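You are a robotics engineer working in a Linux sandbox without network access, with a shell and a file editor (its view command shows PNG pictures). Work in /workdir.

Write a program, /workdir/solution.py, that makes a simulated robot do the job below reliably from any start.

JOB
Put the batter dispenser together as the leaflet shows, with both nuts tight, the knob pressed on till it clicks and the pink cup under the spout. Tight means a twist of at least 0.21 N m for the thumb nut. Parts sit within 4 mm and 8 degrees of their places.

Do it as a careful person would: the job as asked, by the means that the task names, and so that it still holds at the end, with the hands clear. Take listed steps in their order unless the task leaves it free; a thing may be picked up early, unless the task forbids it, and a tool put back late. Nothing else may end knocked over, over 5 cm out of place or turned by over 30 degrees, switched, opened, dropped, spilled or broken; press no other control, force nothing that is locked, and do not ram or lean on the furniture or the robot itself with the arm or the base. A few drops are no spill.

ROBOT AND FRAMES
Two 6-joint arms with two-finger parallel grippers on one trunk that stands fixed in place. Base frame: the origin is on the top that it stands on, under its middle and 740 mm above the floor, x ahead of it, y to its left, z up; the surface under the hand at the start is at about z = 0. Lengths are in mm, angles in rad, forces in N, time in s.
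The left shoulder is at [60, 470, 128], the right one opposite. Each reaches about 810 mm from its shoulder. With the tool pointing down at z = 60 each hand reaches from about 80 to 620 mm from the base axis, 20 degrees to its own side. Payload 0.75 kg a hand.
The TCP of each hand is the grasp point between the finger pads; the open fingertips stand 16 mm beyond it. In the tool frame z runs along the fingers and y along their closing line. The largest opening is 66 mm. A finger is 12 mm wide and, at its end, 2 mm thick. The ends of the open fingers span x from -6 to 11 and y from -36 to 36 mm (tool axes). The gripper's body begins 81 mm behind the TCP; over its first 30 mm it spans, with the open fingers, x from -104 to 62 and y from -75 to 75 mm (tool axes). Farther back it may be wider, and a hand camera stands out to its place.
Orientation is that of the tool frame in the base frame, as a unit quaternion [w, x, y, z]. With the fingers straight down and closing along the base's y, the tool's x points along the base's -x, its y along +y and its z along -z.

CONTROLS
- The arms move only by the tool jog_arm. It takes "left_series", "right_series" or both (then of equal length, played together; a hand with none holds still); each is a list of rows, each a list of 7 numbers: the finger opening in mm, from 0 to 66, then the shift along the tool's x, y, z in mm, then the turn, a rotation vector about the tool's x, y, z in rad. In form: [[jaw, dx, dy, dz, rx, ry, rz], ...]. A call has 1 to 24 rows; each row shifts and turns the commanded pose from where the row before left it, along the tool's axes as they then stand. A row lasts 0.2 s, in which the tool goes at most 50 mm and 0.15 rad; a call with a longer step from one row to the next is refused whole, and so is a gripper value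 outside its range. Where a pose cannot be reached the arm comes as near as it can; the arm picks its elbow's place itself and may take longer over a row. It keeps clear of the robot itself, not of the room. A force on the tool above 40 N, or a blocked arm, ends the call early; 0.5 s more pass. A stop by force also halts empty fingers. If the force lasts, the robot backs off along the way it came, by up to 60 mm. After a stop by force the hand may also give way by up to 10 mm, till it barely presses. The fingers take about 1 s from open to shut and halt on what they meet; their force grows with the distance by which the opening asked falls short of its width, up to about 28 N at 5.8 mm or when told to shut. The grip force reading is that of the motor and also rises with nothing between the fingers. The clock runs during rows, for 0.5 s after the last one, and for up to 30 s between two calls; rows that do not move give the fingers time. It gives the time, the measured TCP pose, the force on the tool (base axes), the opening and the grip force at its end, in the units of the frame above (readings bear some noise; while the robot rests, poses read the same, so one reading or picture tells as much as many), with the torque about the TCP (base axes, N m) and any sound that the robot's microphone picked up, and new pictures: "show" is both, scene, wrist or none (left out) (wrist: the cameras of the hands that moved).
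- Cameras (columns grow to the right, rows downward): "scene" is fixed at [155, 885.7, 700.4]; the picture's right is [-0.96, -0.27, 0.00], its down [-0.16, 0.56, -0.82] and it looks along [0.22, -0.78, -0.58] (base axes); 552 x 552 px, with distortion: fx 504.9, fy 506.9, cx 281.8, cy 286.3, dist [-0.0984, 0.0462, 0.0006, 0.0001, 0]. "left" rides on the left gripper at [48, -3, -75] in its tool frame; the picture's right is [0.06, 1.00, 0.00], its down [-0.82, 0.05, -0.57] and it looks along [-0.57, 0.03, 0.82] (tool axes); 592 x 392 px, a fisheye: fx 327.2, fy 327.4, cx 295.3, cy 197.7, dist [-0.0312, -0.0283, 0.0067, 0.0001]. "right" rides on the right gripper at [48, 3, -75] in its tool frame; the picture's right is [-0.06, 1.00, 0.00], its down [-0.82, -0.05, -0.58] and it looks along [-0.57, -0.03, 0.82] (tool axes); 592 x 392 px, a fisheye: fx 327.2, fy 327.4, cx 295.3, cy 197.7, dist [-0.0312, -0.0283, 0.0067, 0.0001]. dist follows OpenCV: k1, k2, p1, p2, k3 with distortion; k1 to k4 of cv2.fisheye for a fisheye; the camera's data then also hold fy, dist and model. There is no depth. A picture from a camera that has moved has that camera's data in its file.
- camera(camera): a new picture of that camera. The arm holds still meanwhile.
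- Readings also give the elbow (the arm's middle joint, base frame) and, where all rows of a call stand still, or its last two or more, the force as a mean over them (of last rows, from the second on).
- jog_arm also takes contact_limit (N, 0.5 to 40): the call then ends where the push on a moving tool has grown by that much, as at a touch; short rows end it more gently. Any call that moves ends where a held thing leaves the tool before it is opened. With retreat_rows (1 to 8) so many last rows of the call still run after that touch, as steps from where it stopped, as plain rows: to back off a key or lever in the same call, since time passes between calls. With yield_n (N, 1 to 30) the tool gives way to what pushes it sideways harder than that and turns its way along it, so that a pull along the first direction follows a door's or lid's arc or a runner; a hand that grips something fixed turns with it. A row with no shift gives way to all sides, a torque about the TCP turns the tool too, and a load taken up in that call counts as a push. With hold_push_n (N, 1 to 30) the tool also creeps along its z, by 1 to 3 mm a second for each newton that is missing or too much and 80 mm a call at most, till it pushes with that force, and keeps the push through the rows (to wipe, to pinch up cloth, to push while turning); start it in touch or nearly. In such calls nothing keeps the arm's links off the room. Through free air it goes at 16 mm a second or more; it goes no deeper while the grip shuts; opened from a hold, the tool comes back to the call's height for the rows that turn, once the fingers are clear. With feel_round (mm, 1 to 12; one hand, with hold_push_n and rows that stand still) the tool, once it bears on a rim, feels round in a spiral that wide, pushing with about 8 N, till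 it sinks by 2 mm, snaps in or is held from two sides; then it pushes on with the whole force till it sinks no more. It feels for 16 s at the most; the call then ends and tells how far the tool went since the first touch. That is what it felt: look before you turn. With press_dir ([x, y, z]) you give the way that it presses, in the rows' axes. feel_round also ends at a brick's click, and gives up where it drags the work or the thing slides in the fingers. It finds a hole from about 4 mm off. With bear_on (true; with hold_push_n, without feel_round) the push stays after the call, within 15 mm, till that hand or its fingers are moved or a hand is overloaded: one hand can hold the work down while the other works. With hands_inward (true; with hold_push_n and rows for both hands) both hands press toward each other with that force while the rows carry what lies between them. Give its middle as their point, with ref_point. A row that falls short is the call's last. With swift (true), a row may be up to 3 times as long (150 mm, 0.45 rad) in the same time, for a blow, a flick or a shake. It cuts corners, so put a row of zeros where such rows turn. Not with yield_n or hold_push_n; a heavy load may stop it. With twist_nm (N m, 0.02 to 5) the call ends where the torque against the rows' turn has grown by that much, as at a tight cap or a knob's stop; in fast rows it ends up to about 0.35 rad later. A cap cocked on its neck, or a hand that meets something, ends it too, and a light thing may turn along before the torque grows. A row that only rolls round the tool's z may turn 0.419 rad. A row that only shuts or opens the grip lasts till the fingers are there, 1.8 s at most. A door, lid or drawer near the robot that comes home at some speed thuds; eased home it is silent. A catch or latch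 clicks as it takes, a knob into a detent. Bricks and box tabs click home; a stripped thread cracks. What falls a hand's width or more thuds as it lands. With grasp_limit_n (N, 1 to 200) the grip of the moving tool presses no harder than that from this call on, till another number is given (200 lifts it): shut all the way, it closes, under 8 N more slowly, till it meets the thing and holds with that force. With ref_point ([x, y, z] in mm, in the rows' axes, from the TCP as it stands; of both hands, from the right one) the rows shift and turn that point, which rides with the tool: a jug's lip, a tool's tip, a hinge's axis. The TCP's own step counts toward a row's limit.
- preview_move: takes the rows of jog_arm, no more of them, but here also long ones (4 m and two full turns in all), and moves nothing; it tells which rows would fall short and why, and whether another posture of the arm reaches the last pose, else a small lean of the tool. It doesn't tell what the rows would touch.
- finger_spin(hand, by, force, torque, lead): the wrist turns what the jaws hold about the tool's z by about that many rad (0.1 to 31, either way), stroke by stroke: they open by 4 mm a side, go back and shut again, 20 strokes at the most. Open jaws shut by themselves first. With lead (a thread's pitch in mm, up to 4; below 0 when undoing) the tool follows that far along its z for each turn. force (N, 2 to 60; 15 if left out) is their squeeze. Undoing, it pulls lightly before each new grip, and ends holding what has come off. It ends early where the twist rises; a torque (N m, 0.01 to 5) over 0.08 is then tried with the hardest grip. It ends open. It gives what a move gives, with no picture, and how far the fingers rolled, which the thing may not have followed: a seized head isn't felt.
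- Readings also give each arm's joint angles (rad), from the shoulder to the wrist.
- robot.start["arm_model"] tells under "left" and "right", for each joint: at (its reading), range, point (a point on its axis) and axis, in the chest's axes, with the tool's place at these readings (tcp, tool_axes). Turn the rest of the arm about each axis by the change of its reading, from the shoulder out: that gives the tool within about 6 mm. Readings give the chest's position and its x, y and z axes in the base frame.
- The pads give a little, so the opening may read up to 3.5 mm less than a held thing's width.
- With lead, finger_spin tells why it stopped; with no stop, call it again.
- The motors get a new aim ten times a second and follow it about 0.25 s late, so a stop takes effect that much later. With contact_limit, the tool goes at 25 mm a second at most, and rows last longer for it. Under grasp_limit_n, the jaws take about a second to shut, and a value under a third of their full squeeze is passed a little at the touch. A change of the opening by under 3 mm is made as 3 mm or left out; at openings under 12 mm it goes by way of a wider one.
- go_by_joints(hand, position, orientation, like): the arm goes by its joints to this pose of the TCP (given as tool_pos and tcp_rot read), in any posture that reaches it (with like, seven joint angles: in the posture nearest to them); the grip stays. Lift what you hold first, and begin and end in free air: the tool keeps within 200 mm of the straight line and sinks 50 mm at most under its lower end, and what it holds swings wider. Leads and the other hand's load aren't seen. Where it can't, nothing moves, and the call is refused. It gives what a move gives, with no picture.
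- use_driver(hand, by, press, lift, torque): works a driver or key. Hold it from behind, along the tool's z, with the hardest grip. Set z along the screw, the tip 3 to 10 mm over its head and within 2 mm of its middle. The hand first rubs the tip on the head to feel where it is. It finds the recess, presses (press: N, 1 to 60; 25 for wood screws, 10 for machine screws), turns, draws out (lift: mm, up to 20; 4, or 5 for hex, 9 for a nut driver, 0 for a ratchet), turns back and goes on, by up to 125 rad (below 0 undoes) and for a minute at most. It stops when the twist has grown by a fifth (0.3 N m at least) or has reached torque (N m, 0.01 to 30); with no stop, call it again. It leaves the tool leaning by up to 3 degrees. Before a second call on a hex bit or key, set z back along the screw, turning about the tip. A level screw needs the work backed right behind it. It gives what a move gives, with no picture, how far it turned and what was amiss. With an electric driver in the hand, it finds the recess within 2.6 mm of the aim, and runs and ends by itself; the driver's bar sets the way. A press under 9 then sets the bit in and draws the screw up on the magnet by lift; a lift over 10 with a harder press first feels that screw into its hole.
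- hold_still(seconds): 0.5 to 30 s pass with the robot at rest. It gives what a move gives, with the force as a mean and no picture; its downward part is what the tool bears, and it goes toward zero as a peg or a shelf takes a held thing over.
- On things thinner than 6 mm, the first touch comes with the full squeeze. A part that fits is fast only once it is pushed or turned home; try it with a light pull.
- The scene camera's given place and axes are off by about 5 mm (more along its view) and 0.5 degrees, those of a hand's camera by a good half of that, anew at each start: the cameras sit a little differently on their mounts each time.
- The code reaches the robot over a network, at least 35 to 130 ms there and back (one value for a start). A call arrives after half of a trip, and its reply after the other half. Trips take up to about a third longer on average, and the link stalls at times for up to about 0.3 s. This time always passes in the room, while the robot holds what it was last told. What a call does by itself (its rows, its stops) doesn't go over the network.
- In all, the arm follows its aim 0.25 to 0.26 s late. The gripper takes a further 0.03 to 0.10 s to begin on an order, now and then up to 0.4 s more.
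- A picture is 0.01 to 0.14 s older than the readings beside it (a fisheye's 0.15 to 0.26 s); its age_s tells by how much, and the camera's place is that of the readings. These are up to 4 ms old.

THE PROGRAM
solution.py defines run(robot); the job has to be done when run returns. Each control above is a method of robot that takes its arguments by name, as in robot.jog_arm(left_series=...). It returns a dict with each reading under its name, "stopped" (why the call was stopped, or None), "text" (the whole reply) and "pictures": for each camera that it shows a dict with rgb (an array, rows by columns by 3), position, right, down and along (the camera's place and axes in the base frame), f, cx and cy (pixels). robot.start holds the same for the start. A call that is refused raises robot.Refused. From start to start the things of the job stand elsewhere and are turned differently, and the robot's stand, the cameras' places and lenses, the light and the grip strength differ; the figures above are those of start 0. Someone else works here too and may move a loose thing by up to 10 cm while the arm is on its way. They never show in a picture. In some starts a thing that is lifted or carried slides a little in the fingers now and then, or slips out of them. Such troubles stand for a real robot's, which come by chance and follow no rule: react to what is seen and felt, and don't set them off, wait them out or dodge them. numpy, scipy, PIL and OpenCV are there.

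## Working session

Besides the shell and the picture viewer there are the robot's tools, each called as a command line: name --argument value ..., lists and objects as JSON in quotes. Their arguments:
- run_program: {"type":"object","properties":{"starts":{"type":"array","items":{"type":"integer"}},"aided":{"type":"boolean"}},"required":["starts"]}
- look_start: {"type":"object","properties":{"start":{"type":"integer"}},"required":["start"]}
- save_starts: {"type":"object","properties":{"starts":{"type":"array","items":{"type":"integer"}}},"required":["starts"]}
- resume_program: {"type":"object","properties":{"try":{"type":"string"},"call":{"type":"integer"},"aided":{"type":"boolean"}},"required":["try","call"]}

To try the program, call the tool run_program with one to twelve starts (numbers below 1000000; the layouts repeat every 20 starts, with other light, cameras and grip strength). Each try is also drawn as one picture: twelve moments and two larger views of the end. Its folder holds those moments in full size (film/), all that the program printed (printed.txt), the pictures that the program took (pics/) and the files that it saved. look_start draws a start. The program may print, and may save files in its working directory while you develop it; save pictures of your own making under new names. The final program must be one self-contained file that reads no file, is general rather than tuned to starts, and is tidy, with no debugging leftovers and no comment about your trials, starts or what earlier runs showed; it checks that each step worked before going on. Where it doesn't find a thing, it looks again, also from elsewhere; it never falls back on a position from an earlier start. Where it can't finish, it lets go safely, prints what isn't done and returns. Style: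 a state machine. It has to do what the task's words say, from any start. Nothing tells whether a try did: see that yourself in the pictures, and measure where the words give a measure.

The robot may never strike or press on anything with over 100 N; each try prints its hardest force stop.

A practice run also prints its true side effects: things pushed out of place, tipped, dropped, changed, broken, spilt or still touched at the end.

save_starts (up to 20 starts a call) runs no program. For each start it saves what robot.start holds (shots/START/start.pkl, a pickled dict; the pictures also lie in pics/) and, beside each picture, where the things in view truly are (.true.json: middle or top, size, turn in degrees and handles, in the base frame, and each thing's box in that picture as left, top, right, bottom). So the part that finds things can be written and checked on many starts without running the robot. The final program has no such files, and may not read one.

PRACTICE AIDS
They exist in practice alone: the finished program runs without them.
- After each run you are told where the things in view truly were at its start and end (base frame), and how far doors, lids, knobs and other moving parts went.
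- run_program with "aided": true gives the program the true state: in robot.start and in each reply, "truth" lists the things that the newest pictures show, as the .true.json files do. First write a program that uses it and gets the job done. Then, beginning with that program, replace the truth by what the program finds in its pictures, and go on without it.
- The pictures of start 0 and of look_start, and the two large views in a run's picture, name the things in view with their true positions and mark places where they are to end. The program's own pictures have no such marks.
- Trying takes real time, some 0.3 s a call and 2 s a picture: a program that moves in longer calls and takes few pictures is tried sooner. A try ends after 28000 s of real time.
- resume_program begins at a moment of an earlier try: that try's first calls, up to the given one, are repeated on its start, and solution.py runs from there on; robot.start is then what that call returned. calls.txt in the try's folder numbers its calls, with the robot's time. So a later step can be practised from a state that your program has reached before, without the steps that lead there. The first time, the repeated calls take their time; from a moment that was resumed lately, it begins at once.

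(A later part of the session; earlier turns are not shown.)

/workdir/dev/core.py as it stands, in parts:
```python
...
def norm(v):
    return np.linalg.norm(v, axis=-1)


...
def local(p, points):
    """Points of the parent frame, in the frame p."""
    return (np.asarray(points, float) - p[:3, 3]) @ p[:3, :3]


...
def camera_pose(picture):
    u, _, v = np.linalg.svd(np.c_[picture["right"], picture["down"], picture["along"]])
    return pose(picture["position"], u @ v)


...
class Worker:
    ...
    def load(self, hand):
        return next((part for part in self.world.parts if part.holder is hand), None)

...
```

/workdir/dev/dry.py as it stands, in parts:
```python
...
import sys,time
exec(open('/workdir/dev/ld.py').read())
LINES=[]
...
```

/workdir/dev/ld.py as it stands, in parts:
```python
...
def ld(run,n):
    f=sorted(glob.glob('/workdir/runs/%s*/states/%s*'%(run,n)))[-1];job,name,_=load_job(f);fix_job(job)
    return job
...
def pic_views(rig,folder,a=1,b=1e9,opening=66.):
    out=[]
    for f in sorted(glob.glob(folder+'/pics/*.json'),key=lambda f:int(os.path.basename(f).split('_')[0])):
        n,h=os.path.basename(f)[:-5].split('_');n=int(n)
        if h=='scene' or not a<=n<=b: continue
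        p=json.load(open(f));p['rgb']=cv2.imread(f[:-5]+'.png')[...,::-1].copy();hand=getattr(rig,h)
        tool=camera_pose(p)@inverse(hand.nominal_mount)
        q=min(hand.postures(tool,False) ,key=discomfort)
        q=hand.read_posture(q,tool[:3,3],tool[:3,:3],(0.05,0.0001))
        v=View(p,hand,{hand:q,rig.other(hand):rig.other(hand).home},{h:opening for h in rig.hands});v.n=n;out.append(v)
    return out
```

View /workdir/view/spr.png

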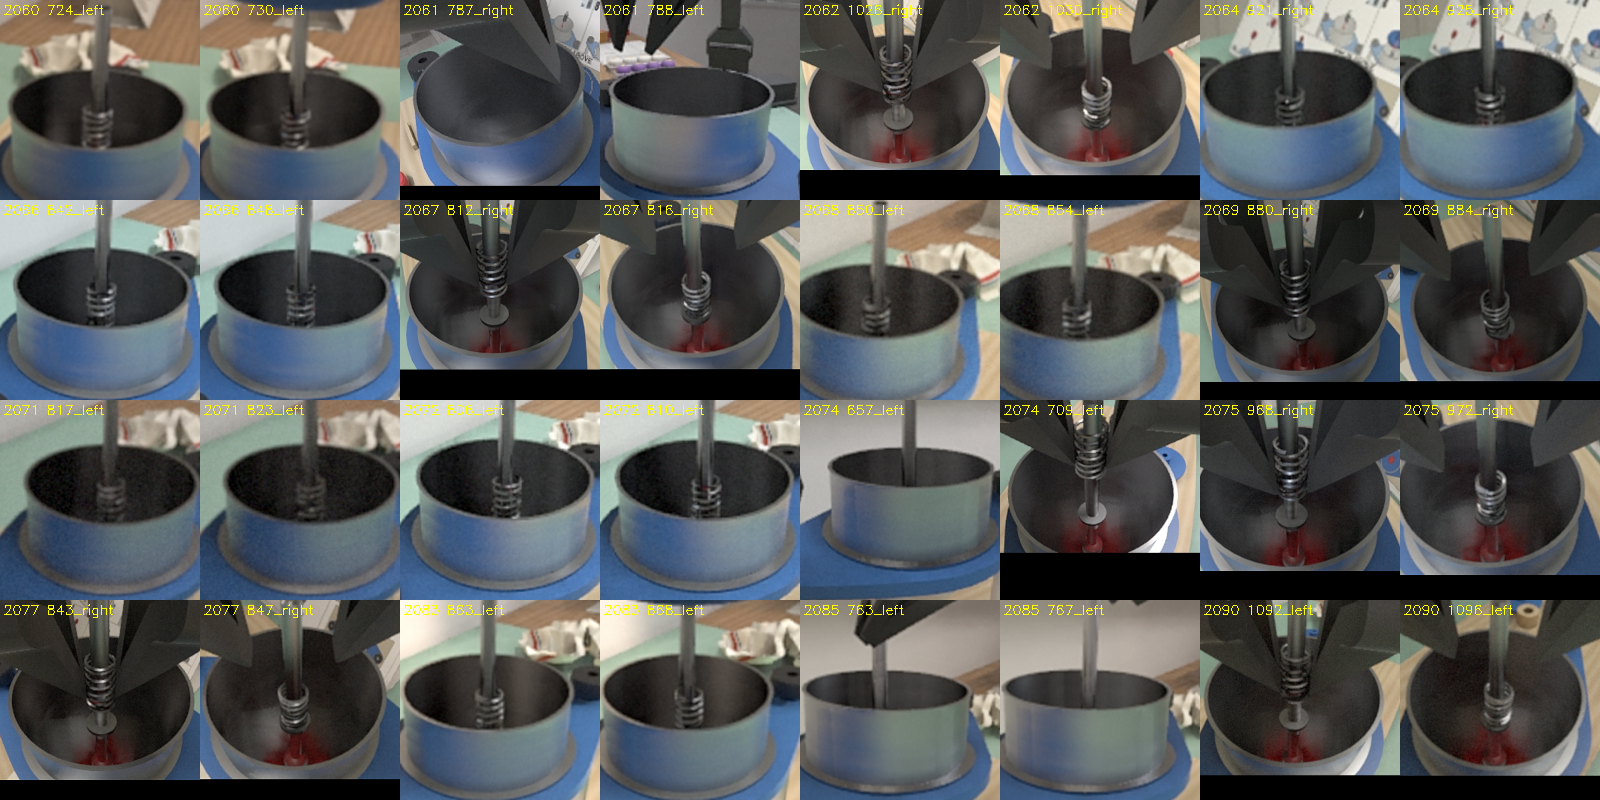

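View /workdir/runs/069_start2071/film.png

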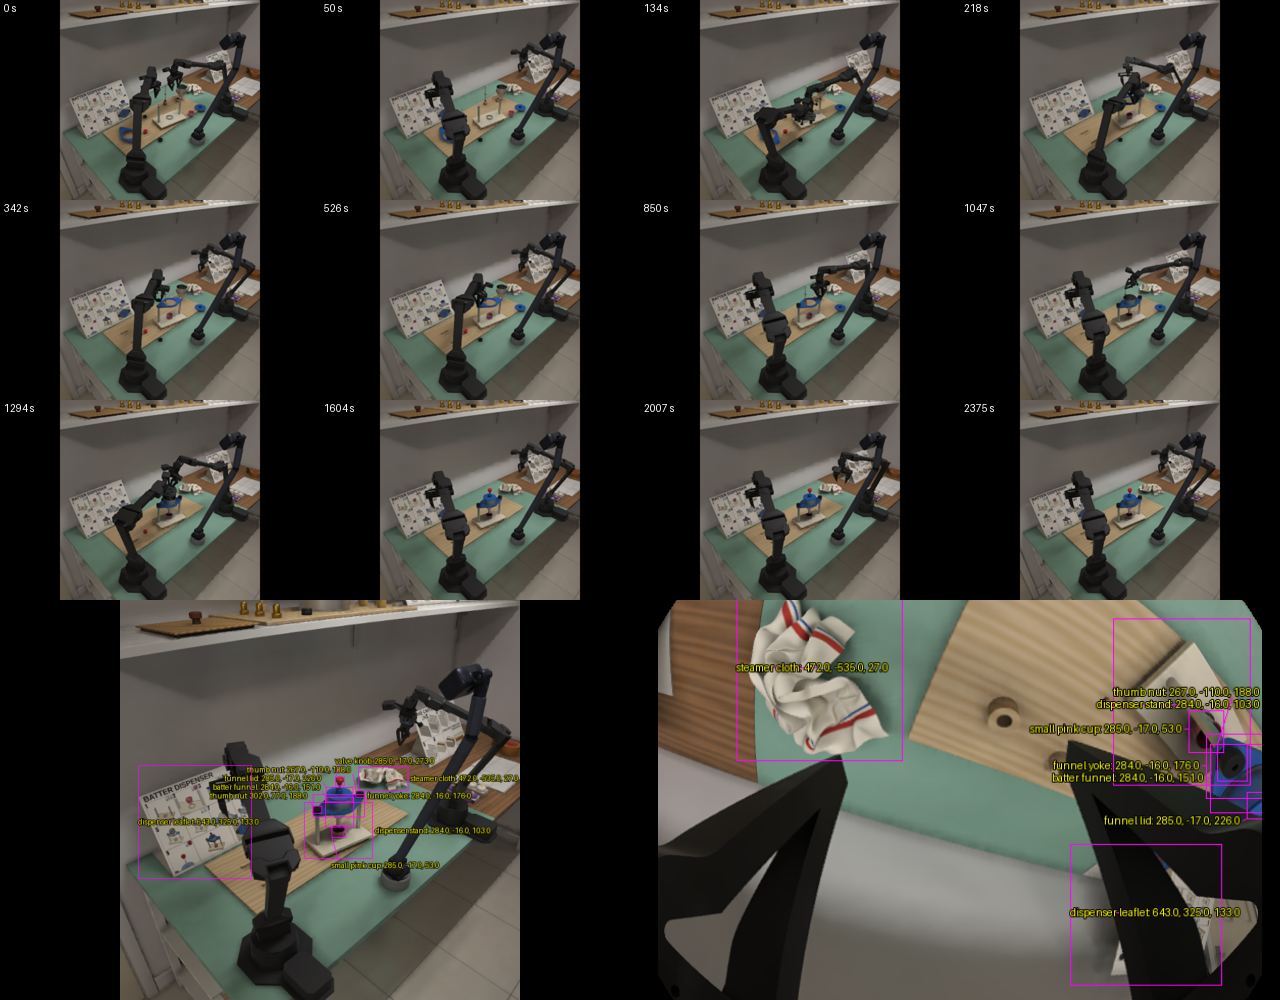

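```bash
cd /workdir; cat > /tmp/spr2.py <<'EOF'
exec(open('/workdir/dev/ld.py').read())
def crops(s,c,a,b,rad,far,count,up=0):
    d=glob.glob('/workdir/runs/06[89]_start%d'%s)[0];row=[]
    for f in sorted(glob.glob(d+'/pics/*.json'),key=lambda f:int(os.path.basename(f).split('_')[0])):
        n=int(os.path.basename(f).split('_')[0])
        if 'scene' in f or not a<=n<=b: continue
        p=json.load(open(f));P=camera_pose(p);q=local(P,np.array(c,float));dist=norm(q)
        if dist>far or q[2]<0.75*dist or P[2,3]<up: continue
        ang=np.arctan2(norm(q[:2]),q[2]);u,v=(q[:2]/norm(q[:2])*ang*p['f']+[p['cx'],p['cy']]).astype(int)
        if not(30<u<560 and 30<v<360): continue
        im=cv2.imread(f[:-5]+'.png');r=int(327*rad/dist);pad=cv2.copyMakeBorder(im,r,r,r,r,0)
        t=cv2.resize(pad[v:v+2*r,u:u+2*r],(160,160),interpolation=cv2.INTER_CUBIC)[::-1,::-1]
        t=(255*(t/255.)**0.7).astype(np.uint8).copy()
        cv2.putText(t,'%d %d'%(s,n),(3,14),0,0.45,(0,255,255),1);row.append(t)
    row=row[:count];return np.hstack(row+[np.zeros((160,160,3),np.uint8)]*(count-len(row)))
rows=[crops(2061,(380,-16,210),878,945,55,300,10,240),crops(2074,(283,-17,210),705,770,55,300,10,240),crops(2085,(291,-16,210),808,880,55,300,10,240),
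      crops(2071,(285,-17,53),860,1100,50,290,10),crops(2071,(285,-17,53),1100,1300,50,290,10)]
cv2.imwrite('/workdir/view/spr2.png',np.vstack(rows))
EOF
python3 /tmp/spr2.py
```

```text
(no output)
```

View /workdir/view/spr2.png

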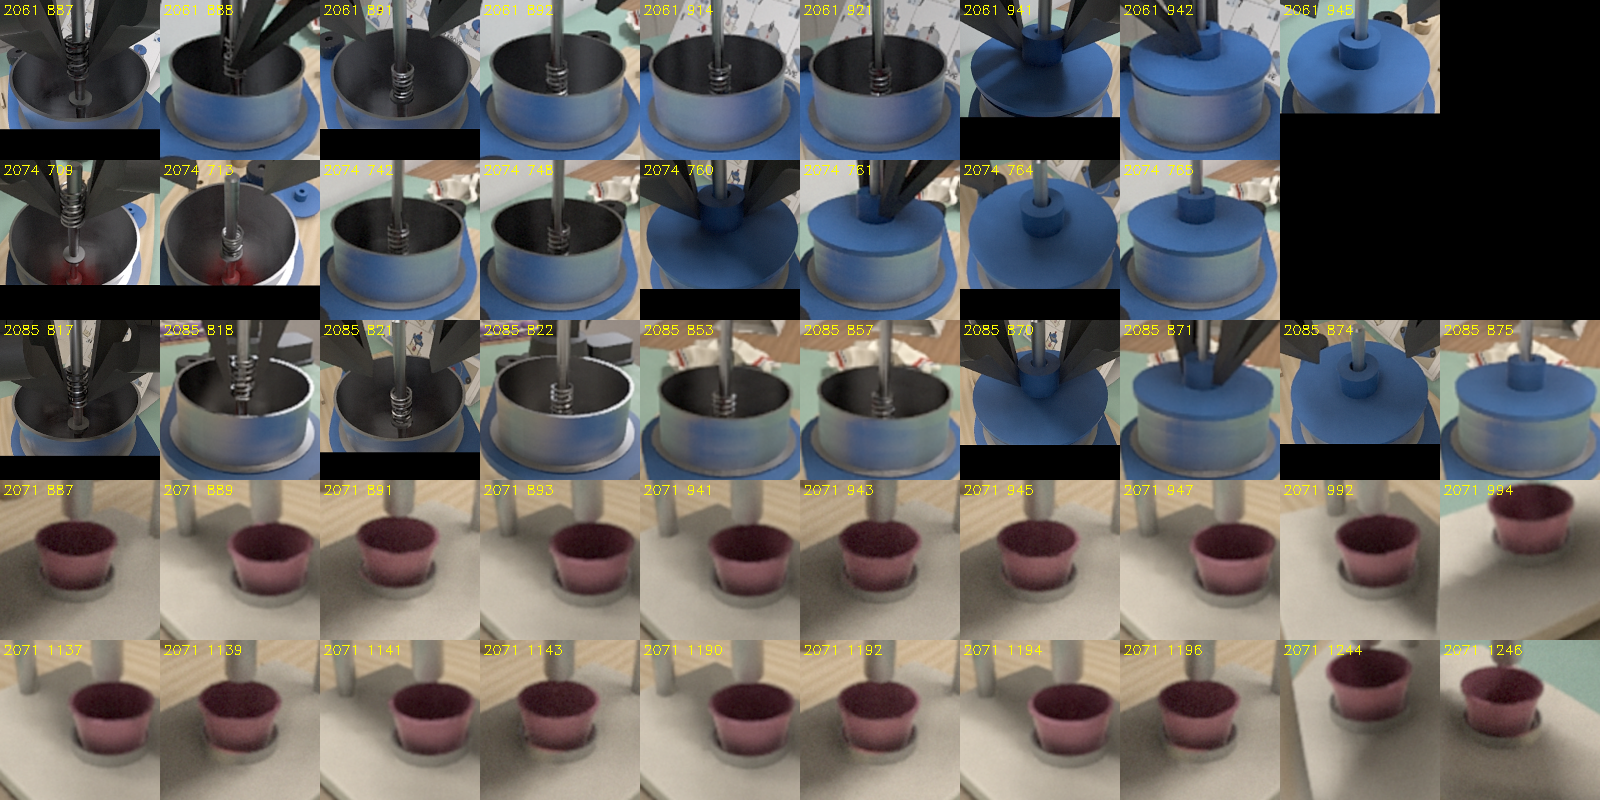

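```bash
cd /workdir; for d in runs/068_* runs/069_*; do cmp -s solution.py $d/solution.py || echo "differs $d"; done; grep -n "^import\|^from" solution.py; grep -nE "open\(|pickle|truth|log\(\"|debug|/workdir|sleep|aided|TODO" solution.py; grep -n "print(" solution.py; grep -niE "#.*(trial|start [0-9]|run [0-9]|earlier run|layout)" solution.py; python3 -m py_compile solution.py && echo compiles; cat runs/068_*/printed.txt runs/069_*/printed.txt | sed 's/Trouble in [a-z_]*: //' | grep -v Twist | cut -c1-90 | sort | uniq -c | sort -rn
```

```text
6:import collections
7:import functools
8:import itertools
10:import cv2
11:import numpy as np
12:from scipy.ndimage import gaussian_filter
13:from scipy.sparse import csr_matrix
14:from scipy.sparse.csgraph import shortest_path
15:from scipy.spatial import ConvexHull, cKDTree
16:from scipy.spatial.transform import Rotation
2169:            print("Trouble in %s: %s" % (state.__name__, trouble))
2641:        print("Twist measured on the nuts: %.2f and %.2f N m." % tuple(self.tightness.values()))
2642:        print("Not done: " + ", ".join(missing) if missing else "The dispenser is put together.")
compiles
     16 The dispenser is put together.
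      7 the yoke does not go on
      5 there is no way to take the cup
      4 the funnel has slipped
      4 the cup is not in sight
      2 the spring does not go on
      2 the nut is not seen on its stud
      2 the lid has slipped
      1 the yoke has slipped
      1 the stand does not come along
      1 the rod has slipped
      1 the nut is not seen on its seat
      1 the nut is not in sight
      1 the cup has slipped
      1 no free route for the right hand
      1 a move was stopped: stopped in row 10 (left hand): the held thing left the tool; the comma
```

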